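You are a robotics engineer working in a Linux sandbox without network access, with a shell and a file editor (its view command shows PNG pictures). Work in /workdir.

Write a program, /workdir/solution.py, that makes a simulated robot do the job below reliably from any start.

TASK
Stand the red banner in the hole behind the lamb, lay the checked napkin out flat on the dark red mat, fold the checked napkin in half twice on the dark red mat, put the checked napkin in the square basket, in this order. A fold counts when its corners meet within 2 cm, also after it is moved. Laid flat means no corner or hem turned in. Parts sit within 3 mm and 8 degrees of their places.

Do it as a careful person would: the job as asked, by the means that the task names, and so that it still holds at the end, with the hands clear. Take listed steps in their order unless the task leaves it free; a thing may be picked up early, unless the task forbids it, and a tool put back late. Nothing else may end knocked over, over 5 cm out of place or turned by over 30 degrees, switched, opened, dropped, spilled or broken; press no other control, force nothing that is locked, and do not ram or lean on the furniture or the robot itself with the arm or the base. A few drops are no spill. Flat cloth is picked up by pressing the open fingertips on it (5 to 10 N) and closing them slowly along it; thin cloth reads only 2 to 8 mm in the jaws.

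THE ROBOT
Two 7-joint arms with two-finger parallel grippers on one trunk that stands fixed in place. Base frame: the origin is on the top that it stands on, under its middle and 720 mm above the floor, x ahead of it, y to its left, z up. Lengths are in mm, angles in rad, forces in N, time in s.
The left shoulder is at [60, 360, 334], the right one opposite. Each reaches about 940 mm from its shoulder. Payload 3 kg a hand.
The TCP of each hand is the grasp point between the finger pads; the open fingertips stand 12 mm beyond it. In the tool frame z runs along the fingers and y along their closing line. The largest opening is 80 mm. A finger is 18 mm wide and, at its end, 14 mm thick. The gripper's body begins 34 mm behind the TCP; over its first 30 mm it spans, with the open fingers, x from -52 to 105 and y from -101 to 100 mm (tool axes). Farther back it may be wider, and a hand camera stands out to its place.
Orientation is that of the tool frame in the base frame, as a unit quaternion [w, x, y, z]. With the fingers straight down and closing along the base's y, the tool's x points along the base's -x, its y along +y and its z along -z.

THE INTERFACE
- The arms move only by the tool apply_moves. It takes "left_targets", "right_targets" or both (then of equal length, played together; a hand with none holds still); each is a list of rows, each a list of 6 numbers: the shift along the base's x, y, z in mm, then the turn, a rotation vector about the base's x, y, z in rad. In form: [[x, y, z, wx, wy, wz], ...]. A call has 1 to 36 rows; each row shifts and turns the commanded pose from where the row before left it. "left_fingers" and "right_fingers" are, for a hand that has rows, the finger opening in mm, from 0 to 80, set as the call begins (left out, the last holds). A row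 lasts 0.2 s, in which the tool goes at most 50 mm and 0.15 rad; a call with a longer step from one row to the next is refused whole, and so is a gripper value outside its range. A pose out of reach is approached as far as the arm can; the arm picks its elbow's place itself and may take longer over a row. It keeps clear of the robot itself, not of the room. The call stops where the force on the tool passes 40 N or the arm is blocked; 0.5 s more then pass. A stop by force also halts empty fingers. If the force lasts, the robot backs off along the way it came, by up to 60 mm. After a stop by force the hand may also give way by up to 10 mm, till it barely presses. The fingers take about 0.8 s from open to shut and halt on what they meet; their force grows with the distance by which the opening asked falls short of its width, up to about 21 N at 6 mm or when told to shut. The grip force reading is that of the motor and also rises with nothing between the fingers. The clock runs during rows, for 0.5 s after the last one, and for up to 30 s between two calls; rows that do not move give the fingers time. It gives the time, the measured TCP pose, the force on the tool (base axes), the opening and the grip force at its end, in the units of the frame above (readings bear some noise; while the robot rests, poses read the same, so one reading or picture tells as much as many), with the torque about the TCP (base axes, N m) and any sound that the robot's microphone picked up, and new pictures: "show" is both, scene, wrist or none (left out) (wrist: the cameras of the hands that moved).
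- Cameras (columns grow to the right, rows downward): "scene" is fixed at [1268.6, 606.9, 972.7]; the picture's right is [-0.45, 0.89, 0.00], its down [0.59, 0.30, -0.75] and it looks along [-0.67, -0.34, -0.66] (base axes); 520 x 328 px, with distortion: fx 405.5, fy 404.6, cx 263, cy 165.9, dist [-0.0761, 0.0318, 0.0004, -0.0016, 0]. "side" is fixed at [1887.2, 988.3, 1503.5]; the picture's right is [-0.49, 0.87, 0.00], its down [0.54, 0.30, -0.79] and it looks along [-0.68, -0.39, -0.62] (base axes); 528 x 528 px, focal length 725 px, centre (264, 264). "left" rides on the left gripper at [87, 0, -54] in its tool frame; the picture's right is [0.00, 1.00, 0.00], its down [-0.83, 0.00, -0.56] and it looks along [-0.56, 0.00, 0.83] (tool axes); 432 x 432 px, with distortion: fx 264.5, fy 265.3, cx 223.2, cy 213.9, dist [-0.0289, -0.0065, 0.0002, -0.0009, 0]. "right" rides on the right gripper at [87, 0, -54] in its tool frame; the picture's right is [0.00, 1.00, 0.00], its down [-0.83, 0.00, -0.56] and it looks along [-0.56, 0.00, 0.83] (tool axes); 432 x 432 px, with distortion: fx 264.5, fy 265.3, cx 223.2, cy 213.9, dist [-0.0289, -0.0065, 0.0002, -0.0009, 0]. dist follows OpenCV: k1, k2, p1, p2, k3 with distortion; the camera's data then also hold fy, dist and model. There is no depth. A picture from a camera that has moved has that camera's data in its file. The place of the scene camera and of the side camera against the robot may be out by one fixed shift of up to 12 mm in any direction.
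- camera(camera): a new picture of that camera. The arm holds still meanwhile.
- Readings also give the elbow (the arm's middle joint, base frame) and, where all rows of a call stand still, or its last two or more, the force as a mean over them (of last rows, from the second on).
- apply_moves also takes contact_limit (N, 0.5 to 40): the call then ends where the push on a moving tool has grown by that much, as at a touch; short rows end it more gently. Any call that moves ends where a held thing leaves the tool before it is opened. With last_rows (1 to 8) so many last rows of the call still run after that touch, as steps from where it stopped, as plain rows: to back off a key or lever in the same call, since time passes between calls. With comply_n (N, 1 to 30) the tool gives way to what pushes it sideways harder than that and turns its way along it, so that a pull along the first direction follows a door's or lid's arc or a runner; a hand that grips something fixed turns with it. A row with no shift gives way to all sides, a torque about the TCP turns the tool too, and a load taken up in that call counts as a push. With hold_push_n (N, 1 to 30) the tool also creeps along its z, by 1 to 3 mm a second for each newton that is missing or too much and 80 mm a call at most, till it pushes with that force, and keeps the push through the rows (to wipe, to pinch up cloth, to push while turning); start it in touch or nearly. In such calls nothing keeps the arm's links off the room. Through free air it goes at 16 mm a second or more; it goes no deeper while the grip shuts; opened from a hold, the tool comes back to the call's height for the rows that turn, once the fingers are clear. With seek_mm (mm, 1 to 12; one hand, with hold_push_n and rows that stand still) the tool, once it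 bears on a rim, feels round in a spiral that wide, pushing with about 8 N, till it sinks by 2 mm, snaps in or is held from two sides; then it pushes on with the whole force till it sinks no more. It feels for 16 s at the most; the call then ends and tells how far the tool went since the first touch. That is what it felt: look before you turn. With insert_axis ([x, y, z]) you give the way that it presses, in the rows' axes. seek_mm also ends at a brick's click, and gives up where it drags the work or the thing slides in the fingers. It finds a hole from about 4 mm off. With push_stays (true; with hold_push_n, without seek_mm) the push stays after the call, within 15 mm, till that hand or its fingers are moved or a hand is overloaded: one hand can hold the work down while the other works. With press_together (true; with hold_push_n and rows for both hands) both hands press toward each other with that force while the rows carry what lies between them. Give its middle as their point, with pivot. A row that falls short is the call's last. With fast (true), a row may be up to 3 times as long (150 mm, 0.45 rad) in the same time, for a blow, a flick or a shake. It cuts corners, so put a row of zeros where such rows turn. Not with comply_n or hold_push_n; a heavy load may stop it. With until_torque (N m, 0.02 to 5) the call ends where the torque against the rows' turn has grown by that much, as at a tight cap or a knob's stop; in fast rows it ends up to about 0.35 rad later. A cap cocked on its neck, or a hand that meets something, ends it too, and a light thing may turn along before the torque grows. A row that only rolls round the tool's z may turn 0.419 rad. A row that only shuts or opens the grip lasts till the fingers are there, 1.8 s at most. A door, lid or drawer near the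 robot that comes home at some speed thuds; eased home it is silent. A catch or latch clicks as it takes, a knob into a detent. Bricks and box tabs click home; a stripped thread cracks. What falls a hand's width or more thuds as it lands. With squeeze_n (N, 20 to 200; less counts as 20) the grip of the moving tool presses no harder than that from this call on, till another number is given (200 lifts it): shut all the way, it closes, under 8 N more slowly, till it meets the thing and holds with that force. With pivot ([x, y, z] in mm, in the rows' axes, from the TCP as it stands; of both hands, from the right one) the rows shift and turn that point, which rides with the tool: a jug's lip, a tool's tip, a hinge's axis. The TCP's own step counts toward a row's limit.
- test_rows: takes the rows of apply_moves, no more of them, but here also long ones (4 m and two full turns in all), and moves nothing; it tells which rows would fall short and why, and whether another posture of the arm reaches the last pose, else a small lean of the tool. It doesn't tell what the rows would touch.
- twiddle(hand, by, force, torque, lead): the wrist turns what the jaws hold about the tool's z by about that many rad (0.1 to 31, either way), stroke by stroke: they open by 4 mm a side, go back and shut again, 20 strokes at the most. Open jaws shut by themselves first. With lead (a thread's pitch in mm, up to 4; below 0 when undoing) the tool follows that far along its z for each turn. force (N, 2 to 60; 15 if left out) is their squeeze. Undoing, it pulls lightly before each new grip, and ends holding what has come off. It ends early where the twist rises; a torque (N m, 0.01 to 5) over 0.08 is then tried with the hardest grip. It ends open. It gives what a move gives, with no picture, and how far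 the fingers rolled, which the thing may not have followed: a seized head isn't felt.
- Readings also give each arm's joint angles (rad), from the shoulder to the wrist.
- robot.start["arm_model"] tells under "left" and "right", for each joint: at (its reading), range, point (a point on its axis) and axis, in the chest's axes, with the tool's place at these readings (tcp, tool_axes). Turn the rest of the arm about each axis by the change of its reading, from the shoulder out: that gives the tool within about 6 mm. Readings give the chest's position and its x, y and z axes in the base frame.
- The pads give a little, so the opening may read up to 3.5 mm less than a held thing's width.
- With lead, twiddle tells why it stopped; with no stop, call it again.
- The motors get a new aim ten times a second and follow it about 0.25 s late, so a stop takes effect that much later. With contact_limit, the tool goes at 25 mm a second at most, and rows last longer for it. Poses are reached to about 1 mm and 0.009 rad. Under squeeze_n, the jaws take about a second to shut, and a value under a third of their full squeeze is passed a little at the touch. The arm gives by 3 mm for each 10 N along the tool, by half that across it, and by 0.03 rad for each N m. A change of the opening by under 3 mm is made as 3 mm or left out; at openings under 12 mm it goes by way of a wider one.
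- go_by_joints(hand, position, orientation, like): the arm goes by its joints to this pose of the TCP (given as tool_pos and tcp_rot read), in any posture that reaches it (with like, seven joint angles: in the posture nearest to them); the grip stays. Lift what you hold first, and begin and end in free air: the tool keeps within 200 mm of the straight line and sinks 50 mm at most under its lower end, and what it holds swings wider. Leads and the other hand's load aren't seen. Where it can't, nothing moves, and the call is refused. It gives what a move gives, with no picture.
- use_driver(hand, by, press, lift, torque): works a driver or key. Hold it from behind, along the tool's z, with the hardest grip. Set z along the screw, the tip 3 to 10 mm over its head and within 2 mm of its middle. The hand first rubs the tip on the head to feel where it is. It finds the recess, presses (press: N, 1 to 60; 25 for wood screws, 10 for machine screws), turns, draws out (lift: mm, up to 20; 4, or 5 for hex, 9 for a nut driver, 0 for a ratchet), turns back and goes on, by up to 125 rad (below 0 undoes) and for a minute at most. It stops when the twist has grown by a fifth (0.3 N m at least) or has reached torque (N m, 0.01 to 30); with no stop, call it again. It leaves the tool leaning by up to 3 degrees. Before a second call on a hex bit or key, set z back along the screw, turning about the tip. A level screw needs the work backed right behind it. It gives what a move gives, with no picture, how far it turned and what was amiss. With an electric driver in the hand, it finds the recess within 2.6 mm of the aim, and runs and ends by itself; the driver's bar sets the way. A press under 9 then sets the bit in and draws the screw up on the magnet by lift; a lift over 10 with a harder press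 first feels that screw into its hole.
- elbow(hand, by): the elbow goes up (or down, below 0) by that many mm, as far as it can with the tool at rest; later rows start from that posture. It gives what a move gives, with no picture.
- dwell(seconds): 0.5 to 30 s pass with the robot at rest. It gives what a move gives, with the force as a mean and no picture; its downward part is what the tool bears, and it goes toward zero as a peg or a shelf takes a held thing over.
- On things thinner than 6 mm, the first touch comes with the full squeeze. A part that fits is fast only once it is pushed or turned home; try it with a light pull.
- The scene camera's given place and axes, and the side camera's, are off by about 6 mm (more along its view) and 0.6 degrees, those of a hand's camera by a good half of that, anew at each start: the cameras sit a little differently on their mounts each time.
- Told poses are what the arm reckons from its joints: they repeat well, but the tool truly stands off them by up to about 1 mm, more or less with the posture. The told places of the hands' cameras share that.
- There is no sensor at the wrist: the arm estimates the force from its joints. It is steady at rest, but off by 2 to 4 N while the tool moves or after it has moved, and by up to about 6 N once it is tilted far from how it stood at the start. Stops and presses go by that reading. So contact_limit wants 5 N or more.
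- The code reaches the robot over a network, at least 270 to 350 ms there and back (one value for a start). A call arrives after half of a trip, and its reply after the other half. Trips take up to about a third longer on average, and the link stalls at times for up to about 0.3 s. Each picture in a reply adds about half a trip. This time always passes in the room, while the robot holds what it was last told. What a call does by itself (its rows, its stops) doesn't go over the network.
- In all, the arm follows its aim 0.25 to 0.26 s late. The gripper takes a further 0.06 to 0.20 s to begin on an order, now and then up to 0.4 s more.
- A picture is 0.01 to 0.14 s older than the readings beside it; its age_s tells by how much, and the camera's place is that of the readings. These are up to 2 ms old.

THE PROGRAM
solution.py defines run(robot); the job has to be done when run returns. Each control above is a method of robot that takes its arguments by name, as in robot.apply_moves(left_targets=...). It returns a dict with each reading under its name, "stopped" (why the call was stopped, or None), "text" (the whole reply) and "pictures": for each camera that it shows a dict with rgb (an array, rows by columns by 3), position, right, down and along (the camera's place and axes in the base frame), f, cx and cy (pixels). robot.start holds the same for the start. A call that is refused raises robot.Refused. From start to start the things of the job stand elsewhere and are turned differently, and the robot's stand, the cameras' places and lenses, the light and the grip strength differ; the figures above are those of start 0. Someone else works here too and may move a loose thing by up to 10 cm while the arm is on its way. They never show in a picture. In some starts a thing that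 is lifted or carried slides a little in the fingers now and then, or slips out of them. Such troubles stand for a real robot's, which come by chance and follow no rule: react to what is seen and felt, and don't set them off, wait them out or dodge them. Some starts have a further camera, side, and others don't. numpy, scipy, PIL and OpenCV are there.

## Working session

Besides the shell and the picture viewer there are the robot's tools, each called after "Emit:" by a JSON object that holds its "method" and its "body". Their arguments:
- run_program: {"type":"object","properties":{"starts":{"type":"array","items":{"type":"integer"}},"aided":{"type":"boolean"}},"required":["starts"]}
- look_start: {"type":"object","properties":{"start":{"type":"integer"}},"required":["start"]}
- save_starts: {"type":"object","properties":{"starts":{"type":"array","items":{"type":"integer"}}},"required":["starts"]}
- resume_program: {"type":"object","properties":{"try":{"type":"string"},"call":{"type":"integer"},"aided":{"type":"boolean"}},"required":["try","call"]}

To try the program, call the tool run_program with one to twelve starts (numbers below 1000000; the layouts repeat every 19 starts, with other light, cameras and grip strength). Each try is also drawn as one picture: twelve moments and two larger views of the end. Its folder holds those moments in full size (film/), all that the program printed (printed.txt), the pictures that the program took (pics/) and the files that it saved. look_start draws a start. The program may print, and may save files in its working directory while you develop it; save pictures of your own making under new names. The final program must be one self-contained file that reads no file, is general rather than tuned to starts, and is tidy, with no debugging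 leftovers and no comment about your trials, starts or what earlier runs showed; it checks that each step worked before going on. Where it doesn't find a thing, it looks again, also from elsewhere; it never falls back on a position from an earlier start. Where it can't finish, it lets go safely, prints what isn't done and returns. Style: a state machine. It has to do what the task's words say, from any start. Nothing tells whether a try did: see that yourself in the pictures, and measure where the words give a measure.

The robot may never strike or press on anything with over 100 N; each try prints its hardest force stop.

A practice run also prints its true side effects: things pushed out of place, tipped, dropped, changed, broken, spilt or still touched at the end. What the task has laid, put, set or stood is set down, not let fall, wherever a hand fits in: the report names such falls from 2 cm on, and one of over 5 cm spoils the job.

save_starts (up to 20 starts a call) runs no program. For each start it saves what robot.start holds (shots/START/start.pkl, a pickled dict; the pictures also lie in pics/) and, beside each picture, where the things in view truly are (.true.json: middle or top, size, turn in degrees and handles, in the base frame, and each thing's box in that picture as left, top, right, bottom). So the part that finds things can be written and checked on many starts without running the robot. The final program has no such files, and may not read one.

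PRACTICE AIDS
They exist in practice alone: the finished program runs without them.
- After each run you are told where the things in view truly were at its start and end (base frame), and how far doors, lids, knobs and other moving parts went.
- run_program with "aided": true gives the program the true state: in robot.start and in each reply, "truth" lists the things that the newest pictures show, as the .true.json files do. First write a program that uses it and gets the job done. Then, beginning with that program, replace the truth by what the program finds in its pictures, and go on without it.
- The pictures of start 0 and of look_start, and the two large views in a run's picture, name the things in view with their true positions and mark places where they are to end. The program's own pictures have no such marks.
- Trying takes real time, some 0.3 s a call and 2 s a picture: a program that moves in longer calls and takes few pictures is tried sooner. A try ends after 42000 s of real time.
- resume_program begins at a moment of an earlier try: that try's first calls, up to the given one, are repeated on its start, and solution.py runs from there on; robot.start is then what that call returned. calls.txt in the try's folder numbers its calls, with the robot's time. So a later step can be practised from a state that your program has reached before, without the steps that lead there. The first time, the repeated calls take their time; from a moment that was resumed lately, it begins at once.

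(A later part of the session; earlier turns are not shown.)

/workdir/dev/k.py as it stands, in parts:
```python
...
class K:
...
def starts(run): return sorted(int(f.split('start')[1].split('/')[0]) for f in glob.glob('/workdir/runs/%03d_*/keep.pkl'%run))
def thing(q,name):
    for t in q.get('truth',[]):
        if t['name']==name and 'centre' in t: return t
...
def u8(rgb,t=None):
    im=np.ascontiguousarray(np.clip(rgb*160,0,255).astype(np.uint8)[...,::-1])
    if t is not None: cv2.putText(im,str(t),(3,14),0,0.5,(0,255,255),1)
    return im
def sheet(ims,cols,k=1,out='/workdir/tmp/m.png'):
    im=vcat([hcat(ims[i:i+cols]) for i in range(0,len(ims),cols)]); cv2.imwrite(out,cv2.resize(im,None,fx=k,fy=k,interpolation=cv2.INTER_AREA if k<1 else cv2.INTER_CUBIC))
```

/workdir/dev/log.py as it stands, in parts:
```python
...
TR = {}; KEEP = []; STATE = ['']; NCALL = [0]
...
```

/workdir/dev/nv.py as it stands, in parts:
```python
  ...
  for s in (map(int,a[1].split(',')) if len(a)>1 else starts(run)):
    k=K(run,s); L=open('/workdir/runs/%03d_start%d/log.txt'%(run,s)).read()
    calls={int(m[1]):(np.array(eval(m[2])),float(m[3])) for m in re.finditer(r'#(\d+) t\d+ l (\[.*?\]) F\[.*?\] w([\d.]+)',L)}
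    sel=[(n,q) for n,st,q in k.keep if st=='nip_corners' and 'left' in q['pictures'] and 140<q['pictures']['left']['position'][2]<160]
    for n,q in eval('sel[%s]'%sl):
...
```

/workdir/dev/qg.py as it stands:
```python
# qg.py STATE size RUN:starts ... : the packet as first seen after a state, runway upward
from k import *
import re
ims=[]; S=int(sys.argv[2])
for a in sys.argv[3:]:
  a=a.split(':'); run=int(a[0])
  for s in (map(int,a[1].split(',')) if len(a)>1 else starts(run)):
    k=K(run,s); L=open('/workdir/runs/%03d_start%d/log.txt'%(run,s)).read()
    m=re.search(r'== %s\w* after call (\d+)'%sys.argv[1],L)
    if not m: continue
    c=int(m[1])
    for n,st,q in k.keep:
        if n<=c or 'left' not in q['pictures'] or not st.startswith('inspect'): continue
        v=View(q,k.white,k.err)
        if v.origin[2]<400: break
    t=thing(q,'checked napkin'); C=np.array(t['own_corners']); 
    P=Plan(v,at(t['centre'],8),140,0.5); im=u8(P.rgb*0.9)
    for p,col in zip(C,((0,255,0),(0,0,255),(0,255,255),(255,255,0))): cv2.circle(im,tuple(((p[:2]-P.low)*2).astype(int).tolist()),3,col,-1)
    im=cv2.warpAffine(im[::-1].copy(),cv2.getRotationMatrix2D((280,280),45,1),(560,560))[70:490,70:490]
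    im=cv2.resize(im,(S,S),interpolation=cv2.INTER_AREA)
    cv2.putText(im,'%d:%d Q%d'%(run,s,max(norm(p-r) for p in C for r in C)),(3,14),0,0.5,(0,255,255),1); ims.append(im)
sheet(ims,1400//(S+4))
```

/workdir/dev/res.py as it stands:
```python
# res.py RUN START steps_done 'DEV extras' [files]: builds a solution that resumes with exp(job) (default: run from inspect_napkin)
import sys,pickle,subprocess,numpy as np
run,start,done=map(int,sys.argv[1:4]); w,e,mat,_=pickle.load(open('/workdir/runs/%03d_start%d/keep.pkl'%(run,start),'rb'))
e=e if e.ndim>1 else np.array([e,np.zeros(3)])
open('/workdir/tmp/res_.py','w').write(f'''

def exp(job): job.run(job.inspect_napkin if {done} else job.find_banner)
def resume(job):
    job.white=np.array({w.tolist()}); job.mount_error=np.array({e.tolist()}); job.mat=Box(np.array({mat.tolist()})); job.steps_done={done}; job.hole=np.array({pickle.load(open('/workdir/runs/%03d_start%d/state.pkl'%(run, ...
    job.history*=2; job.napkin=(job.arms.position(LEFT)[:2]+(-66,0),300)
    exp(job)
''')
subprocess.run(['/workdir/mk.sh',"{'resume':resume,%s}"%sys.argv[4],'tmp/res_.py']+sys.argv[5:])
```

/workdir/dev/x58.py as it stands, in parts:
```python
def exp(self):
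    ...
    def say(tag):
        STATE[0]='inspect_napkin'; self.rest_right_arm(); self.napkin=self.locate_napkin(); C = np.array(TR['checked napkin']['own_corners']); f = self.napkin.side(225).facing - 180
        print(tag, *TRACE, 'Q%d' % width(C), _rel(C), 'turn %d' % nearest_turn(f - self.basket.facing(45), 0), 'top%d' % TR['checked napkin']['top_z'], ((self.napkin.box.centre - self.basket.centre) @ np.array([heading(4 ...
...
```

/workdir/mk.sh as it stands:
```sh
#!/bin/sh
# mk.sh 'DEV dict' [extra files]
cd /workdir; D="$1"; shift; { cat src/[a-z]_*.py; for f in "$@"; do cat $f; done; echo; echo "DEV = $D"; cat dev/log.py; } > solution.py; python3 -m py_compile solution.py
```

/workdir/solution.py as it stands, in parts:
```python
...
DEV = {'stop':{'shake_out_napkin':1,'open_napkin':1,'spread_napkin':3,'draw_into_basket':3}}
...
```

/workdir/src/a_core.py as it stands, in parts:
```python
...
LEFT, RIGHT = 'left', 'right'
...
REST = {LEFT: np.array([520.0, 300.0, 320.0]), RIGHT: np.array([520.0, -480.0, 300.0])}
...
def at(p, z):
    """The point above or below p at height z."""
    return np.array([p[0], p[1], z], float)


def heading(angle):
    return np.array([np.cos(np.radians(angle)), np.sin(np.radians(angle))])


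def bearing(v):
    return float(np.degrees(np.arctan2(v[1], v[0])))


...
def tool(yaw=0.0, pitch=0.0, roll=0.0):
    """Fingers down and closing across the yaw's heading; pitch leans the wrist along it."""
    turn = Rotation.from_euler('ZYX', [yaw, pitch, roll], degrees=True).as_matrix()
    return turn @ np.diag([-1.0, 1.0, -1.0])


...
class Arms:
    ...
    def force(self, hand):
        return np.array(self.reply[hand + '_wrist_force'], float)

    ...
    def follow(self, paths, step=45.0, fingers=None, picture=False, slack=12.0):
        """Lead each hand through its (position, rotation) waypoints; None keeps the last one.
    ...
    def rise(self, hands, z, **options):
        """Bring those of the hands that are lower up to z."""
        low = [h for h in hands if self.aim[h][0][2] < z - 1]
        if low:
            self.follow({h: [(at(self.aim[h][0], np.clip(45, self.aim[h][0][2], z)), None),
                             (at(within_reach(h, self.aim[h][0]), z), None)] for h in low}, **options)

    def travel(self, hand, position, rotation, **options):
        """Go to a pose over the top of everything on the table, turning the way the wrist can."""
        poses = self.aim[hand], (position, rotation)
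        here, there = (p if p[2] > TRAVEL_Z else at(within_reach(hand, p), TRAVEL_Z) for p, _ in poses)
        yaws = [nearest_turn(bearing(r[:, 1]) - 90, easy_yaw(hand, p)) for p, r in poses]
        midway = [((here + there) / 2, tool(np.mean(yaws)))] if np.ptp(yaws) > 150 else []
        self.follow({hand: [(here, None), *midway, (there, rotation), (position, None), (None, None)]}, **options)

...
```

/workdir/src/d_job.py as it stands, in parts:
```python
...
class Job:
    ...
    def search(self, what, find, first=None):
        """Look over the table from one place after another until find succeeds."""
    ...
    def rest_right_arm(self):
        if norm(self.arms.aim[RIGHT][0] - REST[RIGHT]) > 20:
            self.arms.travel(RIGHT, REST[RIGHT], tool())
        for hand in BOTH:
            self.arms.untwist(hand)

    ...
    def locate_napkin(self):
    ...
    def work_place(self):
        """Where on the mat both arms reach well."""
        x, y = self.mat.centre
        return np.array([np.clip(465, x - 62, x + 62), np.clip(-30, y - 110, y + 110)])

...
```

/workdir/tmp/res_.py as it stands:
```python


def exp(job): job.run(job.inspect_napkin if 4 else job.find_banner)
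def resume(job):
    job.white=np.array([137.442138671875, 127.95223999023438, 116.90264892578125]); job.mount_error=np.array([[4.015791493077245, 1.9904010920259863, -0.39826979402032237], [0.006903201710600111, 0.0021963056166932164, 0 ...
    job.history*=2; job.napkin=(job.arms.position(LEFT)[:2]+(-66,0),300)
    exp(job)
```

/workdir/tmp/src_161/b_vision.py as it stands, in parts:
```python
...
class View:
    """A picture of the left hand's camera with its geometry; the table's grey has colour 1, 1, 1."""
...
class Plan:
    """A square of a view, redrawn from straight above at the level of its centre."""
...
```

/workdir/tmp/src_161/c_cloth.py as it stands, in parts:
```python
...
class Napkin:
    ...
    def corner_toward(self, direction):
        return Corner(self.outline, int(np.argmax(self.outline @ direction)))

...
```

```bash
cd /workdir; sed -n '/== spread_napkin/,/== fold_once/p' runs/167_start274/log.txt | tail -24 | cut -c1-260; grep -h -B1 "passed its limit" runs/*/log.txt | grep -c passed; for f in runs/*/log.txt; do awk -v f=${f#runs/} '/^== /{st=$2} /passed its limit/{print substr(f,1,12), st, $0}' $f; done | sed 's/stopped in row/row/; s/: the force on the tool passed its limit at//; s/(the readings.*//' | cut -c1-200 | tail -24
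```

```text
  #45 t146 l [607.5, 86.9, 18.1] F[-3, 0, 5] w53.5 j0.3 | r [608.3, -188.7, 17.3] F[-2, -1, 4] w53.1 j-0.1 
  #46 t148 l [615.1, 87.0, 17.9] F[-4, -2, 7] w66.7 j0.3 | r [615.0, -188.9, 17.5] F[-1, 0, 6] w66.3 j-0.1 
  #47 t150 l [615.4, 87.4, 200.0] F[1, -1, -1] w66.3 j0.5 | r [615.7, -188.9, 199.8] F[-2, 0, -1] w66.0 j-0.2 
== inspect_napkin after call 47
  #48 t154 r [520.5, -480.2, 300.6] F[1, -2, 3] w66.0 j-0.4 
  #49 t158 l [530.8, -49.7, 303.6] F[1, -2, 1] w79.9 j0.4 
      nap 626,103,5 332,91,6 334,-208,5 630,-196,5 top11 open1.00 d01,23,03,12,02,13=[294, 296, 299, 299, 427, 414]
   seen share 0.957 box [301. 309.] sides [(299, 8, 89), (296, 11, 81), (300, 7, 82), (295, 7, 89)] corners [[628.0, -198.0], [627.0, 101.0], [331.0, 94.0], [333.0, -206.0]]
== smooth_napkin after call 49
  #50 t163 l [637.6, 90.3, 199.3] F[-1, -1, 2] w30.4 j0.5 
  #51 t168 r [638.6, -184.9, 199.5] F[0, -1, -1] w30.0 j-0.2 
  #52 t170 l [637.7, 90.2, 49.5] F[1, -2, 1] w30.4 j0.4 | r [638.5, -184.8, 50.0] F[-1, 0, 1] w30.0 j-0.1 
  #53 t173 l [638.0, 89.7, 16.6] F[1, -1, 5] w30.4 j0.3 | r [639.2, -184.6, 16.3] F[1, -2, 2] w30.0 j-0.1 
  #54 t174 l [637.9, 89.6, 17.7] F[-1, -2, 5] w30.4 j0.3 | r [639.8, -184.4, 17.9] F[-1, -1, 1] w30.0 j-0.1 stopped in row 2 (left hand): the force on the tool passed its limit at 136 N (the readings are from after the stop); the commanded pose is now the meas
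  #55 t175 l [638.1, 89.6, 17.6] F[1, -2, 5] w44.2 j0.3 | r [639.7, -184.4, 17.6] F[0, 0, 2] w44.2 j-0.1 
  #56 t177 l [637.7, 89.9, 89.4] F[-2, -2, 1] w44.2 j0.4 | r [639.0, -184.9, 89.8] F[1, -2, 2] w44.2 j-0.1 
  #57 t178 l [637.6, 89.7, 89.2] F[-2, -2, 0] w79.9 j0.4 | r [639.1, -184.9, 89.6] F[1, -2, 2] w79.9 j-0.1 
  #58 t180 l [637.9, 89.8, 199.5] F[0, 0, 0] w79.9 j0.5 | r [639.3, -184.6, 199.6] F[1, -1, 0] w79.9 j-0.1 
== inspect_napkin after call 58
  #59 t184 r [519.4, -480.3, 299.3] F[0, 0, 1] w79.9 j-0.4 
  #60 t188 l [541.2, -54.2, 309.7] F[1, 0, 0] w79.9 j0.4 
      nap 620,104,5 332,91,6 334,-208,5 626,-197,5 top12 open1.00 d01,23,03,12,02,13=[288, 292, 301, 299, 423, 412]
   seen share 0.950 box [297. 311.] sides [(301, 6, 89), (291, 11, 83), (300, 6, 83), (292, 7, 88)] corners [[625.0, -199.0], [622.0, 102.0], [331.0, 93.0], [333.0, -207.0]]
== fold_once after call 60
106
058_start123    #186 t756 l [539.9, 273.3, 16.5] F[1, 0, -2] w47.2 row 1 (left hand) 58 N 
058_start123    #191 t773 l [539.8, 277.8, 16.6] F[3, 0, -1] w46.9 row 30 (left hand) 40 N 
058_start123    #201 t803 l [538.9, 236.1, 16.6] F[2, -1, -1] w46.9 row 6 (left hand) 40 N 
058_start123    #211 t833 l [539.0, 234.4, 18.2] F[2, -1, 0] w46.9 row 6 (left hand) 40 N 
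059_start123    #62 t341 l [440.3, 287.1, 16.6] F[1, 0, -2] w46.9 row 29 (left hand) 40 N 
060_start123    #84 t428 l [541.2, 232.8, 18.2] F[0, 0, -1] w46.9 | r [561.0, -39.8, 17.9] F[0, 0, 0] w46.9 row 3 (left hand) 55 N 
061_start123    #80 t414 l [541.5, 235.8, 17.8] F[1, 0, 0] w46.9 | r [561.2, -38.1, 17.8] F[1, 0, 1] w46.9 row 18 (left hand) 42 N 
061_start123    #87 t437 l [542.2, 232.1, 17.9] F[0, 0, 3] w46.9 | r [561.1, -40.5, 17.8] F[-2, 0, 0] w46.9 row 24 (left hand) 70 N 
075_start126 spread_napkin   #72 t218 l [355.0, 18.0, 18.5] F[1, 2, 2] w47.1 | r [618.3, 75.4, 18.1] F[-1, -1, 1] w46.7 row 12 (left hand) 59 N 
082_start132 tow_to_basket   #120 t355 l [475.8, 6.8, 16.8] F[-1, 0, 1] w17.6 row 1 (left hand) 45 N 
086_start150    #11 t188 l [343.2, 94.2, 17.6] F[-2, 3, 3] w0.0 row 1 (left hand) 56 N 
087_start156 tow_to_basket   #87 t263 l [487.2, -10.9, 16.4] F[2, 0, 1] w7.9 row 1 (left hand) 40 N 
087_start158 tow_to_basket   #123 t372 l [486.4, 23.3, 15.7] F[0, 2, 0] w11.7 row 1 (left hand) 40 N 
087_start163 tow_to_basket   #89 t271 l [487.5, 11.4, 16.2] F[0, 1, -1] w80.1 row 10 (left hand) 40 N 
092_start169    #29 t370 l [301.9, 349.9, 41.6] F[-1, -1, 4] w55.9 row 4 (left hand) 54 N 
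095_start179 spread_napkin   #60 t187 l [571.2, 89.5, 18.5] F[1, -1, -1] w15.2 | r [571.3, -185.0, 17.9] F[-1, 1, 2] w16.0 row 2 (right hand) 54 N 
095_start184 tow_to_basket   #121 t372 l [474.8, -0.1, 16.5] F[0, 0, 1] w79.8 row 10 (left hand) 40 N 
106_start199 tow_to_basket   #103 t340 l [304.1, 567.4, 19.9] F[2, 1, 3] w45.8 row 9 (left hand) 40 N 
106_start199 tow_to_basket   #111 t354 l [307.4, 567.9, 19.0] F[1, 0, 2] w3.6 row 2 (left hand) 53 N 
108_start197 bring_basket   #68 t423 l [645.9, 134.9, 21.7] F[-4, 1, 3] w4.9 j0.0 row 1 (left hand) 40 N 
108_start197 draw_into_basket   #96 t499 l [420.2, 2.5, 32.5] F[-1, 1, 2] w30.3 j-0.0 | r [506.1, -86.5, 32.4] F[1, 1, 1] w30.3 j-0.5 row 4 (left hand) 40 N 
123_start221 draw_into_basket   #113 t372 l [580.7, 91.8, 37.3] F[2, 3, 2] w2.2 j0.3 | r [664.2, 2.8, 48.9] F[-1, 0, 2] w1.9 j0.2 row 24 (right hand) 40 N 
153_start253 nip_corners   #6 t426 l [538.7, 69.8, 22.3] F[0, -1, 1] w5.1 j0.1 row 1 (left hand) 40 N 
167_start274 smooth_napkin   #54 t174 l [637.9, 89.6, 17.7] F[-1, -2, 5] w30.4 j0.3 | r [639.8, -184.4, 17.9] F[-1, -1, 1] w30.0 j-0.1 row 2 (left hand) 136 N 
```

```bash
cd /workdir; cat > dev/t11.py <<'EOF'
import re,glob
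for f in sorted(glob.glob('/workdir/runs/*_start*/log.txt')):
    run=int(f.split('/')[-2][:3])
    if run<123: continue
    L=open(f).read()
    if '== smooth_napkin' not in L or '== survey' not in L: continue
    a,b=L.split('== smooth_napkin',1)
    pat=r'nap (\S+) (\S+) (\S+) (\S+) top(\d+) open(\S+) \S+=\[(\d+), (\d+), (\d+), (\d+)'
    x=re.findall(pat,a)[-1]; y=re.findall(pat,b)[0]; sd=re.findall(r'sides \[(.*?)\]',a)[-1]; sd=[s[0] for s in eval(sd)]
    H=re.search(r'nap H .* 3-0 (\S+) 2-1 (\S+)',b); Q=re.search(r'nap Q(\d+).*rel3,2,1 (\S+)',b)
    z=lambda x:','.join(p.split(',')[2] for p in x[:4])
    print(run,f.split('start')[1][:3],'z',z(x),'top',x[4],x[5],x[6],x[7],'seen',sd[1],sd[3],'->',z(y),y[4],y[6],y[7],'S' if '== stroke' in b else '',H and H[1]+H[2],Q and 'Q'+Q[1]+Q[2].split(')')[2])
EOF
python3 dev/t11.py
```

```text
123 216 z 5,8,5,5 top 11 1.00 296 290 seen 298 290 -> 5,8,5,5 9 297 297  None Q60(-41,-44,2
123 217 z 5,11,5,5 top 12 1.00 293 295 seen 296 295 -> 5,11,5,5 11 297 296  None Q41(-25,-26,1
123 218 z 5,9,5,5 top 12 1.00 297 294 seen 299 293 -> 5,9,5,5 10 297 295  (-5,-7,0)(-1,-3,0) Q28(-5,-19,5
123 219 z 5,5,5,5 top 11 1.00 298 295 seen 298 294 -> 5,5,5,5 10 297 297  None Q32(-15,-9,2
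123 220 z 5,5,12,5 top 19 0.98 299 293 seen 300 298 -> 5,5,13,5 13 300 294  None Q53(-45,-26,0
123 221 z 5,5,5,5 top 12 1.00 295 294 seen 295 292 -> 5,5,5,5 10 300 296  (-9,-6,0)(-4,-2,-1) Q22(-9,-13,3
130 222 z 5,5,7,5 top 11 1.00 296 295 seen 298 298 -> 5,5,7,5 10 299 297  (-7,-8,0)(-5,-4,0) Q22(-6,-16,2
130 223 z 5,5,5,5 top 11 0.99 297 292 seen 297 291 -> 5,5,5,5 10 299 295  (-8,-7,0)(-3,-4,-1) Q17(-8,13,1
130 224 z 5,5,5,5 top 18 0.99 298 293 seen 300 291 -> 5,5,5,5 11 297 297  (-30,38,0)(-26,-1,-1) None
130 225 z 5,5,5,5 top 11 1.00 296 294 seen 297 295 -> 5,5,5,5 10 300 296  (-7,-7,0)(-3,-4,-1) Q50(30,41,2
130 226 z 5,5,5,5 top 12 0.99 295 293 seen 295 295 -> 5,5,5,5 12 299 296  (-8,-7,0)(-5,-5,-1) Q15(-4,-9,3
130 227 z 5,5,12,5 top 13 1.00 293 293 seen 293 296 -> 5,5,13,5 13 299 295  (-9,-7,0)(-3,-5,-2) Q18(-3,-16,4
130 228 z 5,15,5,5 top 15 1.00 292 294 seen 297 295 -> 5,15,5,5 15 298 296  (-7,-7,0)(-5,-3,-8) Q24(-6,-21,10
130 229 z 5,13,5,5 top 13 1.00 295 295 seen 297 293 -> 5,13,5,5 13 298 297  (-7,-7,0)(-6,-1,-7) Q18(-4,-9,12
134 230 z 5,5,5,5 top 12 1.00 294 293 seen 294 294 -> 5,5,5,5 10 298 297  (14,8,0)(9,5,0) Q19(-13,-4,2
134 231 z 5,5,7,5 top 11 0.99 296 298 seen 297 297 -> 5,5,8,5 10 298 298  (14,8,0)(10,5,-1) Q37(-33,16,1
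134 232 z 5,14,8,5 top 14 0.98 293 294 seen 298 296 -> 5,14,9,5 14 297 296  (15,7,0)(13,3,-10) Q23(-12,-9,0
134 233 z 5,6,6,5 top 12 1.00 295 294 seen 297 294 -> 5,6,5,5 9 301 297  (14,7,0)(9,2,-2) Q29(-18,-4,0
134 234 z 5,6,9,5 top 12 1.00 296 294 seen 297 296 -> 5,6,8,5 11 298 297  (16,6,0)(8,9,-1) Q38(-6,-15,0
134 235 z 5,5,5,5 top 11 0.99 297 292 seen 297 293 -> 5,5,5,5 9 298 295  (19,6,0)(10,7,-3) Q39(-16,-11,0
136 236 z 5,13,5,5 top 13 1.00 293 295 seen 297 294 -> 5,13,5,5 13 298 297  (-8,-6,0)(-7,-4,-7) Q20(-19,6,0
136 237 z 5,5,5,5 top 11 0.99 295 293 seen 295 294 -> 5,5,5,5 9 299 298  (-5,-9,0)(-4,-5,0) Q19(-17,5,0
136 238 z 5,5,5,5 top 20 0.98 294 296 seen 296 297 -> 5,5,5,5 10 299 297  (-8,-7,0)(-5,-2,0) Q19(-16,10,0
136 239 z 5,17,5,5 top 17 1.00 292 292 seen 296 294 -> 5,17,5,5 17 292 295  (-9,-7,0)(-5,-2,-12) Q17(-14,2,0
136 240 z 5,7,5,5 top 11 1.00 295 295 seen 298 296 -> 5,8,5,5 10 299 296  (-9,-5,0)(-3,-6,-1) Q15(-10,7,0
136 241 z 5,30,8,5 top 30 1.00 282 294 seen 289 297 -> 5,30,8,5 30 285 296  (-7,-7,0)(-18,12,-28) Q23(-13,8,0
137 242 z 5,5,5,5 top 12 1.00 295 292 seen 296 294 -> 5,5,5,5 10 299 295  (-5,-7,0)(-2,-3,-1) Q17(-11,8,1
137 243 z 5,5,5,5 top 19 0.99 298 298 seen 298 299 -> 5,5,5,5 9 299 298  (-6,-6,0)(-4,-4,0) Q16(-10,7,1
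137 244 z 5,25,5,5 top 25 1.00 288 295 seen 288 295 -> 5,26,5,5 26 291 297  (-5,-8,0)(-13,8,-18) Q34(10,11,22
137 245 z 5,5,5,5 top 12 0.99 294 294 seen 294 294 -> 5,5,5,5 10 297 297  (-8,-8,0)(-2,-4,0) Q44(18,40,2
137 246 z 5,5,5,5 top 11 1.00 298 297 seen 297 296 -> 5,5,5,5 9 298 298  (-7,-6,0)(-2,-4,0) Q65(-23,1,1
137 247 z 5,18,5,5 top 18 1.00 292 294 seen 296 293 -> 5,18,5,5 18 292 297  (-5,-8,0)(-5,-4,-10) Q36(-6,13,10
137 248 z 5,19,10,5 top 20 0.95 293 259 seen 297 279 -> 5,19,10,5 19 293 265  (-32,-27,11)(-5,-7,-12) Q30(16,-3,16
137 249 z 5,5,5,5 top 11 1.00 298 293 seen 297 292 -> 5,5,5,5 10 300 297  (-8,-7,0)(-4,-6,-1) Q37(18,33,1
137 250 z 5,5,5,5 top 12 1.00 295 294 seen 296 293 -> 5,5,5,5 11 299 296  (-7,-8,0)(-3,-3,0) Q20(-6,12,2
148 251 z 5,14,5,5 top 14 1.00 296 296 seen 300 295 -> 5,14,5,5 14 296 299  (-11,-5,0)(-8,-5,-6) Q23(-4,-19,11
148 252 z 5,5,11,5 top 12 1.00 295 296 seen 296 299 -> 5,5,10,5 11 297 297  (-6,-8,0)(-6,-2,0) Q22(-5,-18,2
148 253 z 5,5,5,5 top 20 1.00 297 298 seen 299 298 -> 5,5,5,5 10 299 298  (-7,-7,0)(-4,-2,0) Q30(-11,-21,2
148 254 z 5,5,5,5 top 13 1.00 289 295 seen 291 294 -> 5,5,5,5 11 297 296  (-5,-9,0)(-4,-1,-1) Q25(-6,-20,3
148 255 z 5,6,5,5 top 15 1.00 296 295 seen 299 295 -> 5,6,5,5 9 300 297  (-8,-6,0)(-5,-3,-1) Q18(-6,-17,3
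148 256 z 5,5,6,5 top 12 1.00 297 295 seen 297 283 -> 5,5,7,1 9 297 298 S (-6,-8,0)(-2,-1,-1) Q22(-4,-20,4
148 257 z 5,5,5,5 top 18 0.99 257 295 seen 282 293 -> 5,5,5,5 18 263 296 S None None
148 258 z 5,5,12,5 top 12 1.00 295 294 seen 294 296 -> 5,5,12,5 12 298 297  (-7,-7,0)(-6,-2,-1) Q19(-6,-16,3
161 259 z 5,12,5,5 top 12 1.00 290 295 seen 295 295 -> 5,13,5,5 13 293 297  (-8,-8,0)(-10,-2,-8) Q24(-1,-21,12
161 260 z 5,14,5,5 top 14 1.00 293 295 seen 299 295 -> 5,14,5,5 14 296 298  (-7,-7,0)(-9,-3,-9) Q24(-4,-19,12
161 261 z 5,12,5,5 top 12 1.00 293 296 seen 297 295 -> 5,12,5,5 12 296 298  (-9,-5,0)(-8,-5,-6) Q32(-12,-23,9
161 262 z 5,5,5,5 top 12 1.00 293 295 seen 295 295 -> 5,5,5,5 10 298 298  (-9,-6,0)(-7,-4,-1) Q21(-7,-16,3
161 263 z 5,14,9,5 top 14 1.00 295 295 seen 300 295 -> 5,14,9,5 14 296 294  (-6,-9,0)(-7,0,-9) Q21(-7,-14,11
161 264 z 5,5,5,5 top 10 0.99 296 296 seen 296 295 -> 5,5,5,5 9 298 297  (-8,-8,0)(-4,-2,0) Q27(-11,-22,2
161 265 z 5,5,5,5 top 12 1.00 295 291 seen 296 291 -> 5,5,5,5 10 297 296  (-4,-9,0)(-2,0,-1) Q34(-17,-20,3
161 266 z 5,5,5,5 top 11 1.00 296 294 seen 298 294 -> 5,5,5,5 10 296 296  (-6,-9,0)(-4,-3,0) Q25(-9,-21,3
161 267 z 5,6,5,5 top 20 0.99 298 297 seen 299 297 -> 5,6,5,5 10 299 299  (-7,-6,0)(-6,0,-1) Q16(-3,-7,2
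161 268 z 5,13,5,5 top 13 0.98 290 293 seen 293 293 -> 5,13,5,5 13 296 297  (-9,-7,0)(-6,-3,-10) Q27(-6,-23,12
167 269 z 5,16,5,5 top 16 0.98 291 297 seen 295 295 -> 5,16,5,5 16 295 298  (-7,-7,0)(-8,-2,-11) Q21(-4,-16,13
167 270 z 5,5,8,5 top 12 1.00 295 296 seen 294 295 -> 5,5,8,5 12 298 299  (-7,-7,0)(-5,-1,0) Q31(-12,-29,1
167 271 z 5,5,5,5 top 19 0.99 295 295 seen 297 295 -> 5,5,5,5 10 299 299  (-7,-7,0)(-6,-4,-1) Q26(-11,-21,2
167 272 z 5,31,5,5 top 31 1.00 263 296 seen 265 296 -> 5,31,5,5 31 269 296 S (-6,-6,0)(-7,0,-23) Q37(-1,-28,25
167 273 z 5,5,5,5 top 12 0.99 291 295 seen 294 297 -> 5,5,5,5 11 297 298  (-6,-10,0)(-4,-2,-1) Q24(-7,-23,3
167 274 z 5,6,5,5 top 11 1.00 294 296 seen 296 295 -> 5,6,5,5 12 288 292  (-6,-7,0)(-6,0,-2) Q24(-12,-13,3
167 275 z 5,5,5,5 top 21 0.99 296 297 seen 296 295 -> 5,5,5,5 9 299 299  (-8,-6,0)(-4,-6,0) Q24(-8,-16,3
167 276 z 5,5,5,5 top 11 1.00 297 296 seen 298 296 -> 5,5,5,5 10 298 298  (-8,-7,0)(-4,-3,0) Q18(-5,-16,3
```

```bash
cd /workdir/dev; cat > fv.py <<'EOF'
# fv.py size RUN:starts: the napkin after the fetch
from k import *
import re
ims=[]; S=int(sys.argv[1])
for a in sys.argv[2:]:
  a=a.split(':'); run=int(a[0])
  for s in (map(int,a[1].split(',')) if len(a)>1 else starts(run)):
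    k=K(run,s); L=open('/workdir/runs/%03d_start%d/log.txt'%(run,s)).read()
    c=int(re.search(r'== spread_napkin after call (\d+)',L)[1])
    q=[q for n,st,q in k.keep if n<=c and st=='inspect_napkin'][-1]; q2=[q for n,st,q in k.keep if n>c and st=='inspect_napkin'][0]
    v=View(q,k.white,k.err); t=thing(q,'checked napkin'); C=np.array(t['own_corners'])
    P=Plan(v,at(t['centre'],6),220,1); im=u8(P.rgb*0.9)
    for p,col in zip(C,((0,255,0),(0,0,255),(0,255,255),(255,255,0))): cv2.circle(im,tuple(((p[:2]-P.low)).astype(int).tolist()),5,col,-1)
    im=cv2.resize(np.ascontiguousarray(im.transpose(1,0,2)),(S,S),interpolation=cv2.INTER_AREA)
    cv2.putText(im,'%d z1 %d>%d'%(s,C[1,2],thing(q2,'checked napkin')['own_corners'][1][2]),(3,14),0,0.5,(0,255,255),1); ims.append(im)
sheet(ims,1400//(S+4))
EOF
python3 fv.py 229 167:272,269,270,271,273,275 161:259,260,263,268,262,264
```

```text
(no output)
```

View /workdir/tmp/m.png

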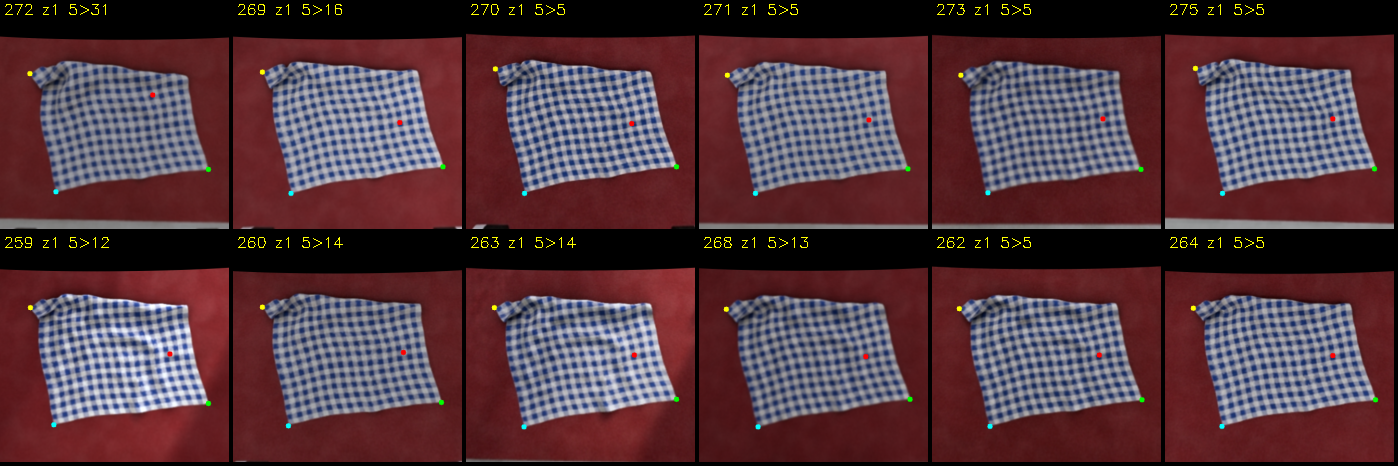

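```bash
cd /workdir; sed -n '/== smooth_napkin/,/== fold_once/p' runs/167_start272/log.txt | grep -E "==|nap|seen" | cut -c1-200; cat > dev/x59.py <<'EOF'

def exp(self):
    arms = self.arms; G = DEV.get
    def say(tag):
        STATE[0]='inspect_napkin'; self.napkin=self.locate_napkin(); C = np.array(TR['checked napkin']['own_corners']); c = self.napkin.corner_toward(heading(135))
        print(tag, C[1], 'blunt %.1f' % c.blunt, 'ideal', c.ideal.round())
    self.rest_right_arm(); self.napkin = (self.work_place(), 425); say('start')
    c = self.napkin.corner_toward(heading(135)); R = tool(bearing(c.inward))
    def pat(inset, z, wait):
        arms.travel(LEFT, at(c.ideal + 60 * c.inward, 50), R, fingers=0)
        arms.follow({LEFT: [(at(c.ideal + i * c.inward, h), None) for i, h in ((55, 26), (inset, 22), (inset, z))]}, step=[6, 4, 1])
        arms.follow({LEFT: [(None, None)] * (5 * wait)}); F = arms.force(LEFT)[2]
        arms.rise([LEFT], 60); say('pat %s F%.0f' % ((inset, z, wait), F))
    pat(12, 17, 1); pat(12, 17, 20); pat(32, 15.5, 1); pat(32, 15.5, 20); pat(45, 15.5, 1)
EOF
python3 dev/res.py 167 272 1 "" dev/x59.py
```

```text
== smooth_napkin after call 49
== inspect_napkin after call 55
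      nap 637,126,5 373,83,31 335,-177,5 631,-178,5 top31 open1.00 d01,23,03,12,02,13=[269, 296, 304, 264, 428, 368]
   seen share 0.957 box [305. 313.] sides [(304, 10, 87), (271, 8, 76), (286, 26, 141), (297, 8, 86)] corners [[632.0, -177.0], [637.0, 126.0], [367.0, 108.0], [335.0, -177.0]]
== stroke_corner after call 57
== inspect_napkin after call 59
      nap 637,126,5 342,115,25 335,-177,5 631,-178,5 top25 open1.00 d01,23,03,12,02,13=[296, 296, 304, 293, 428, 412]
   seen share 0.967 box [305. 313.] sides [(303, 9, 89), (303, 13, 76), (300, 7, 77), (296, 8, 86)] corners [[632.0, -177.0], [637.0, 126.0], [334.0, 123.0], [336.0, -178.0]]
== fold_once after call 61
```

Emit:
{"method": "resume_program", "body": {"try": "167_start272", "call": 61, "aided": true}}

```text
start 272: the program ran to its end; ended at 233 s after 8 calls; force stops 1, the hardest at 67 N; side effects: checked napkin is still touched; picture: runs/168_start272/film.png
truly, at the start (base frame, mm): plaster lamb middle [268.0, 437.0, 40.0], turned 177.0 degrees; easter banner middle [476.0, 413.0, 73.0], turned -57.0 degrees; checked napkin middle [599.0, 522.0, 11.0], its own corners [[504.0, 640.0, 1.0], [507.0, 424.0, 1.0], [690.0, 392.0, 1.0], [683.0, 627.0, 1.0]], 48% lying open; dark red mat top [394.0, 46.0, 4.0], turned -91.0 degrees; square basket top [361.0, 613.0, 5.0], turned -90.0 degrees; dark red mat middle [394.0, 46.0, 2.0], turned -91.0 degrees; banner block middle [462.0, 436.0, 12.0], turned -57.0 degrees; square basket middle [361.0, 613.0, 15.0], turned -90.0 degrees
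truly, at the end (base frame, mm): plaster lamb middle [268.0, 437.0, 40.0], turned 176.0 degrees; easter banner middle [339.0, 441.0, 71.0], turned 15.0 degrees; checked napkin middle [482.0, -32.0, 5.0], its own corners [[637.0, 125.0, 5.0], [337.0, 120.0, 4.0], [335.0, -177.0, 5.0], [631.0, -178.0, 5.0]], 100% lying open; dark red mat top [394.0, 46.0, 4.0], turned -91.0 degrees; square basket top [361.0, 613.0, 5.0], turned -90.0 degrees; dark red mat middle [394.0, 46.0, 2.0], turned -91.0 degrees; small t-shirt middle [369.0, -384.0, 52.0], its own corners (two of the hem, then the upper outer ends) [[479.0, -359.0, 55.0], [476.0, -434.0, 49.0], [397.0, -451.0, 51.0], [400.0, -321.0, 52.0]], the middle of its top edge [480.0, -382.0, 51.0], 29% lying open; folded t-shirt middle [376.0, -382.0, 31.0], turned -89.0 degrees; folded t-shirt middle [387.0, -389.0, 10.0], turned -91.0 degrees; banner block middle [462.0, 435.0, 12.0], turned -57.0 degrees
start [342. 115.  25.] blunt 0.5 ideal [339. 123.]
pat (12, 17, 1) F2 [340. 117.  20.] blunt 0.9 ideal [337. 123.]
^^^^^^^^^^^
  File "solution.py", line 1423, in pat
    arms.follow({LEFT: [(at(c.ideal + i * c.inward, h), None) for i, h in ((55, 26), (inset, 22), (inset, z))]}, step=[6, 4, 1])
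    ~~~~~~~~~~~^^^^^^^^^^^^^^^^^^^^^^^^^^^^^^^^^^^^^^^^^^^^^^^^^^^^^^^^^^^^^^^^^^^^^^^^^^^^^^^^^^^^^^^^^^^^^^^^^^^^^^^^^^^^^^^^^
  File "solution.py", line 191, in follow
    self.send({h: r[first:last] for h, r in rows.items()}, None if first else fingers, **options)
    ~~~~~~~~~^^^^^^^^^^^^^^^^^^^^^^^^^^^^^^^^^^^^^^^^^^^^^^^^^^^^^^^^^^^^^^^^^^^^^^^^^^^^^^^^^^^^
  File "solution.py", line 1455, in send
    try: _send(self, rows, fingers, **o)
         ~~~~~^^^^^^^^^^^^^^^^^^^^^^^^^^
  File "solution.py", line 166, in send
    raise kind(self.reply['stopped'].split(';')[0])
<run_path>.Setback: stopped in row 21 (left hand): the force on the tool passed its limit at 67 N (the readings are from after the stop)

t=233 real 41
```

```bash
cd /workdir; python3 - <<'EOF'
s=open('dev/x59.py').read()
s=s.replace("R = tool(bearing(c.inward))","R = tool(bearing(c.inward) + 180)").replace("arms.travel(LEFT","arms.travel(LEFT, REST[LEFT], tool()); arms.travel(RIGHT").replace("{LEFT:","{RIGHT:").replace("arms.force(LEFT)","arms.force(RIGHT)").replace("arms.rise([LEFT], 60);","arms.rise([RIGHT], 60); self.rest_right_arm();")
s=s.replace("pat(12, 17, 1); pat(12, 17, 20); pat(32, 15.5, 1); pat(32, 15.5, 20); pat(45, 15.5, 1)","pat(12, 18, 1); pat(12, 18, 20); pat(22, 15.5, 1); pat(22, 15.5, 20); pat(40, 15.5, 1)")
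open('dev/x59.py','w').write(s)
EOF
python3 dev/res.py 167 272 1 "" dev/x59.py
```

```text
(no output)
```

Emit:
{"method": "resume_program", "body": {"try": "167_start272", "call": 61, "aided": true}}

```text
start 272: the program ran to its end; ended at 376 s after 41 calls; force stops 0; side effects: none; picture: runs/169_start272/film.png
truly, at the start (base frame, mm): plaster lamb middle [268.0, 437.0, 40.0], turned 177.0 degrees; easter banner middle [476.0, 413.0, 73.0], turned -57.0 degrees; checked napkin middle [599.0, 522.0, 11.0], its own corners [[504.0, 640.0, 1.0], [507.0, 424.0, 1.0], [690.0, 392.0, 1.0], [683.0, 627.0, 1.0]], 48% lying open; dark red mat top [394.0, 46.0, 4.0], turned -91.0 degrees; square basket top [361.0, 613.0, 5.0], turned -90.0 degrees; dark red mat middle [394.0, 46.0, 2.0], turned -91.0 degrees; banner block middle [462.0, 436.0, 12.0], turned -57.0 degrees; square basket middle [361.0, 613.0, 15.0], turned -90.0 degrees
truly, at the end (base frame, mm): plaster lamb middle [268.0, 437.0, 40.0], turned 176.0 degrees; easter banner middle [339.0, 441.0, 71.0], turned 15.0 degrees; checked napkin middle [482.0, -32.0, 5.0], its own corners [[637.0, 125.0, 5.0], [339.0, 118.0, 19.0], [335.0, -177.0, 5.0], [631.0, -178.0, 5.0]], 100% lying open; dark red mat top [394.0, 46.0, 4.0], turned -91.0 degrees; square basket top [361.0, 613.0, 5.0], turned -90.0 degrees; small t-shirt middle [369.0, -384.0, 52.0], its own corners (two of the hem, then the upper outer ends) [[479.0, -359.0, 55.0], [476.0, -434.0, 49.0], [397.0, -451.0, 51.0], [400.0, -321.0, 52.0]], the middle of its top edge [480.0, -382.0, 51.0], 29% lying open; folded t-shirt middle [376.0, -382.0, 31.0], turned -89.0 degrees; folded t-shirt middle [387.0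, -389.0, 10.0], turned -91.0 degrees; dark red mat middle [394.0, 46.0, 2.0], turned -91.0 degrees
start [342. 115.  25.] blunt 2.0 ideal [338. 123.]
pat (12, 18, 1) F3 [340. 117.  20.] blunt 1.2 ideal [337. 124.]
pat (12, 18, 20) F1 [339. 117.  20.] blunt 2.2 ideal [336. 123.]
pat (22, 15.5, 1) F4 [340. 117.  20.] blunt 1.6 ideal [336. 124.]
pat (22, 15.5, 20) F1 [340. 117.  20.] blunt 1.1 ideal [337. 123.]
pat (40, 15.5, 1) F1 [339. 118.  19.] blunt 1.0 ideal [337. 123.]
Ur t=376 real 254
```

```bash
cd /workdir/dev; python3 nips.py 167 | cut -c1-150; sed -i "s/if st=='nip_corners' and/if st in ('nip_corners','inspect_basket','draw_into_basket','check_corners') and/" nv.py; python3 nv.py 229 0:2 167:272,270,275,273,269 161:266
```

```text
167:269 m Q21>15 w2.4 8,-9 8,-1 6,12 1,5 => 7,-5,2 10,3,0 6,9,9 9,0,12
167:270 m Q31>23 w2.0 15,-9 11,7 5,19 1,19 => 15,-13,0 13,2,1 9,7,1 8,9,5
167:271 m Q26>10 w2.4 13,-11 11,-2 8,15 6,11 => 7,-3,6 8,2,0 7,3,0 10,7,3
167:272 m Q37>69 w2.9 21,-7 17,2 10,18 2,13 => 16,-3,2 13,5,0 11,7,4 -48,14,22
167:273 m Q24>16 w2.4 13,-10 12,0 7,14 1,11 => 10,-3,8 10,4,3 4,11,0 4,9,4
167:274 m Q24>8 w2.0 4,-13 6,-1 6,11 2,5 => 3,-4,0 6,1,0 6,3,1 9,1,3
167:275 m Q24>21 w2.0 10,-3 6,6 2,20 3,14 => 10,-11,0 8,2,1 4,10,0 11,6,5
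167:276 m Q18>8 w2.6 10,-7 8,0 6,11 2,8 => 6,-2,5 8,3,1 7,5,0 7,5,3
```

View /workdir/tmp/m.png

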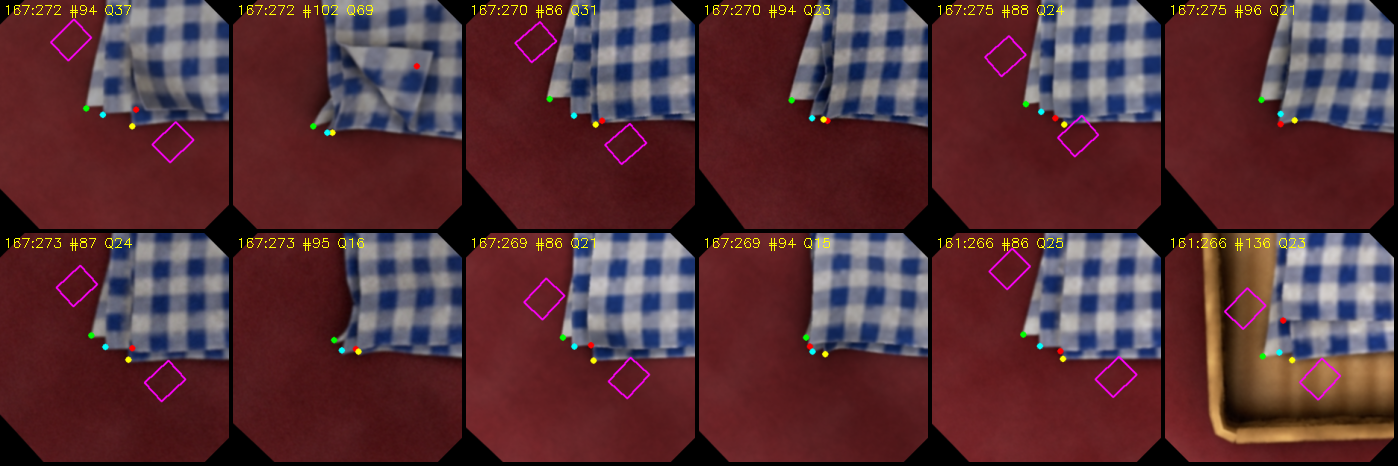

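```bash
cd /workdir; cat > dev/t12.py <<'EOF'
import re,glob,numpy as np,collections
out=collections.defaultdict(list)
for f in sorted(glob.glob('/workdir/runs/*_start*/log.txt')):
    st=''
    for l in open(f):
        if l.startswith('=='): st=l.split()[1][:6]
        m=re.search(r'\((left|right) hand\): the force on the tool passed its limit at (\d+)',l)
        if m:
            p=re.search(r' %s (\[.*?\]) F\S+ \S+ \S+ w([\d.]+)'%m[1][0],l); P=eval(p[1]); r=np.hypot(P[0]-60,P[1]-(360 if m[1]=='left' else -360))
            if int(m[2])>40: out[f.split('/')[-2][:3]+st].append('%s%d/z%.0f/w%.0f:%s'%(m[1][0],r,P[2],float(p[2]),m[2]))
for k,v in out.items(): print(k,*v)
EOF
python3 dev/t12.py
```

```text
Traceback (most recent call last):
  File "/workdir/dev/t12.py", line 9, in <module>
    p=re.search(r' %s (\[.*?\]) F\S+ \S+ \S+ w([\d.]+)'%m[1][0],l); P=eval(p[1]); r=np.hypot(P[0]-60,P[1]-(360 if m[1]=='left' else -360))
                                                                           ~^^^
TypeError: 'NoneType' object is not subscriptable
```

```bash
cd /workdir; sed -i "s/%m\[1\]\[0\],l); P=/%m[1][0],l)\n            if not p: continue\n            P=/" dev/t12.py; python3 dev/t12.py
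```

```text
031spread l408/z19/w36:55 r326/z18/w36:50 r329/z19/w36:77
033inspec l297/z45/w3:47
045spread l496/z18/w47:155 r350/z19/w47:75 r351/z18/w47:70
046 r351/z19/w47:60 r352/z18/w47:57 r351/z19/w47:60 r352/z18/w47:45 r350/z18/w47:56 r351/z19/w47:63 r352/z19/w47:58 r353/z18/w47:63 r351/z19/w47:57 r351/z19/w47:78 r352/z19/w47:51 r351/z19/w47:53 r352/z20/w47:63 r352/z20/w47:55 r354/z18/w47:56 r348/z19/w47:72 r354/z18/w47:100 r350/z19/w47:62 r352/z19/w47:59
048 r392/z18/w47:70 r393/z18/w47:96 r364/z19/w47:68 r379/z19/w47:71 r358/z18/w37:73 r366/z19/w47:99 r355/z19/w47:96 r360/z18/w47:94 r362/z19/w47:70 r408/z18/w47:64
049 r553/z18/w47:77 l422/z18/w47:62 r377/z19/w47:57 r378/z19/w47:84 r378/z19/w47:76 r379/z18/w47:87 r379/z19/w47:68
050 r361/z20/w47:65 r363/z20/w47:59 r361/z21/w47:87 r360/z21/w45:79 r361/z18/w47:56 r362/z19/w39:74 r363/z18/w47:57 r361/z20/w47:67 r361/z20/w47:70 r364/z19/w13:61 r363/z18/w30:51 r361/z18/w70:48 r363/z18/w47:50
051 r362/z19/w47:68 r393/z18/w47:99 r405/z18/w46:81 l425/z18/w46:64
052 r362/z18/w47:51
056 r362/z19/w47:59 r362/z18/w47:66 r361/z18/w47:55 r362/z19/w47:69 r390/z18/w47:91 r406/z18/w47:47
057 l497/z19/w47:118 l496/z18/w47:150
058 l496/z18/w47:214 l488/z18/w47:43 l489/z18/w47:42 l496/z18/w47:42 l494/z19/w47:72 l487/z16/w47:58
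060 l497/z18/w47:55
061 l497/z18/w47:42 l498/z18/w47:70
075spread l451/z18/w47:59
082tow_to l545/z17/w18:45
086 l388/z18/w0:56
092 l242/z42/w56:54
095spread r540/z18/w16:54
106tow_to l323/z19/w4:53
167smooth l638/z18/w30:136
168 l379/z18/w0:67
```

```bash
cd /workdir; for s in 269 270 271 272 273 274 275 276; do f=runs/167_start$s/log.txt; echo -n "$s nip: "; sed -n '/== nip_corners/,/== inspect/p' $f | grep -E "^ +#" | sed -n '3,5p' | sed -E 's/.*, ([0-9.]+)\] F\[.*, (-?[0-9]+)\] (w[0-9.]+).*/z\1 F\2 \3/' | tr '\n' ' '; echo -n " | right: ";  sed -n '/== take_open/,/== inspect/p' $f | grep -E "^ +#[0-9]+ t[0-9]+ r" | sed -n '3,4p' | sed -E 's/.*r \[([0-9]+)[.0-9]*, (-?[0-9]+)[.0-9]*, ([0-9.]+)\] F\[.*, (-?[0-9]+)\] (w[0-9.]+).*/\1,\2 z\3 F\4 \5/' | tr '\n' ' '; echo; done; sed -n '/== take_open/,/== inspect/p' runs/167_start275/log.txt | cut -c1-200 | tail -9; cd dev; python3 qg.py return_basket 172 167
```

```text
269 nip: z17.8 F2 w50.0 z17.8 F2 w2.4 z17.8 F0 w28.6  | right: 453,-219 z19.0 F2 w55.8 453,-219 z19.1 F2 w2.0 
270 nip: z17.8 F2 w61.1 z18.2 F3 w2.0 z17.8 F2 w28.1  | right: 454,-211 z18.3 F4 w55.8 453,-210 z18.3 F5 w1.7 
271 nip: z18.5 F1 w55.8 z17.8 F1 w2.4 z17.7 F1 w28.4  | right: 449,-220 z18.1 F1 w55.8 449,-220 z18.6 F2 w1.8 
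272 nip: z17.4 F0 w65.8 z17.4 F1 w2.9 z17.4 F0 w27.9  | right: 454,-194 z18.6 F2 w55.9 453,-194 z18.4 F2 w2.0 
273 nip: z17.7 F2 w57.8 z17.7 F0 w2.4 z17.6 F0 w28.6  | right: 458,-219 z19.0 F1 w55.9 457,-219 z18.6 F1 w2.7 
274 nip: z17.6 F2 w48.8 z17.5 F2 w2.0 z17.5 F2 w28.1  | right: 447,-222 z18.2 F3 w55.8 446,-222 z18.3 F1 w2.3 
275 nip: z18.6 F5 w45.9 z18.8 F5 w2.0 z18.1 F3 w27.9  | right: 439,-177 z18.9 F2 w55.8 439,-176 z19.0 F5 w1.7 
276 nip: z17.3 F1 w46.0 z17.4 F0 w2.6 z17.4 F0 w27.6  | right: 444,-217 z18.0 F2 w56.0 443,-217 z18.8 F2 w3.0 
  #118 t384 l [571.4, 112.7, 115.5] F[1, 2, 2] w2.0 j-0.4 | r [655.3, 15.8, 116.8] F[0, -1, 1] w1.7 j-0.3 
  #119 t389 l [517.5, 66.6, 23.8] F[0, 2, 2] w2.0 j0.0 | r [601.5, -29.4, 25.5] F[0, 0, 4] w1.7 j-0.2 
  #120 t390 r [602.0, -29.7, 25.2] F[0, -1, 4] w23.8 j-0.2 
  #121 t392 r [601.4, -30.1, 100.7] F[0, -3, 0] w23.8 j-0.2 
  #122 t393 r [653.9, -90.5, 150.6] F[0, 0, 0] w23.8 j-0.3 
  #123 t395 l [517.9, 67.7, 22.7] F[0, -1, 1] w2.0 j-0.6 
  #124 t396 l [518.0, 67.6, 22.7] F[0, -1, 0] w27.9 j-0.6 
  #125 t398 l [517.4, 67.0, 54.2] F[0, 0, -1] w27.9 j-0.7 
== inspect_basket after call 125
```

View /workdir/tmp/m.png

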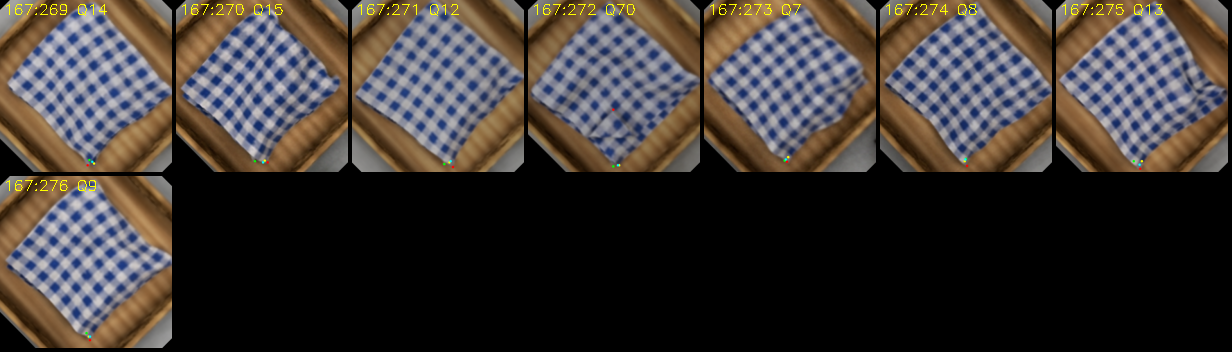

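```bash
cd /workdir/dev; python3 qg.py draw_into 276 167:270,273,275,269,276
```

```text
(no output)
```

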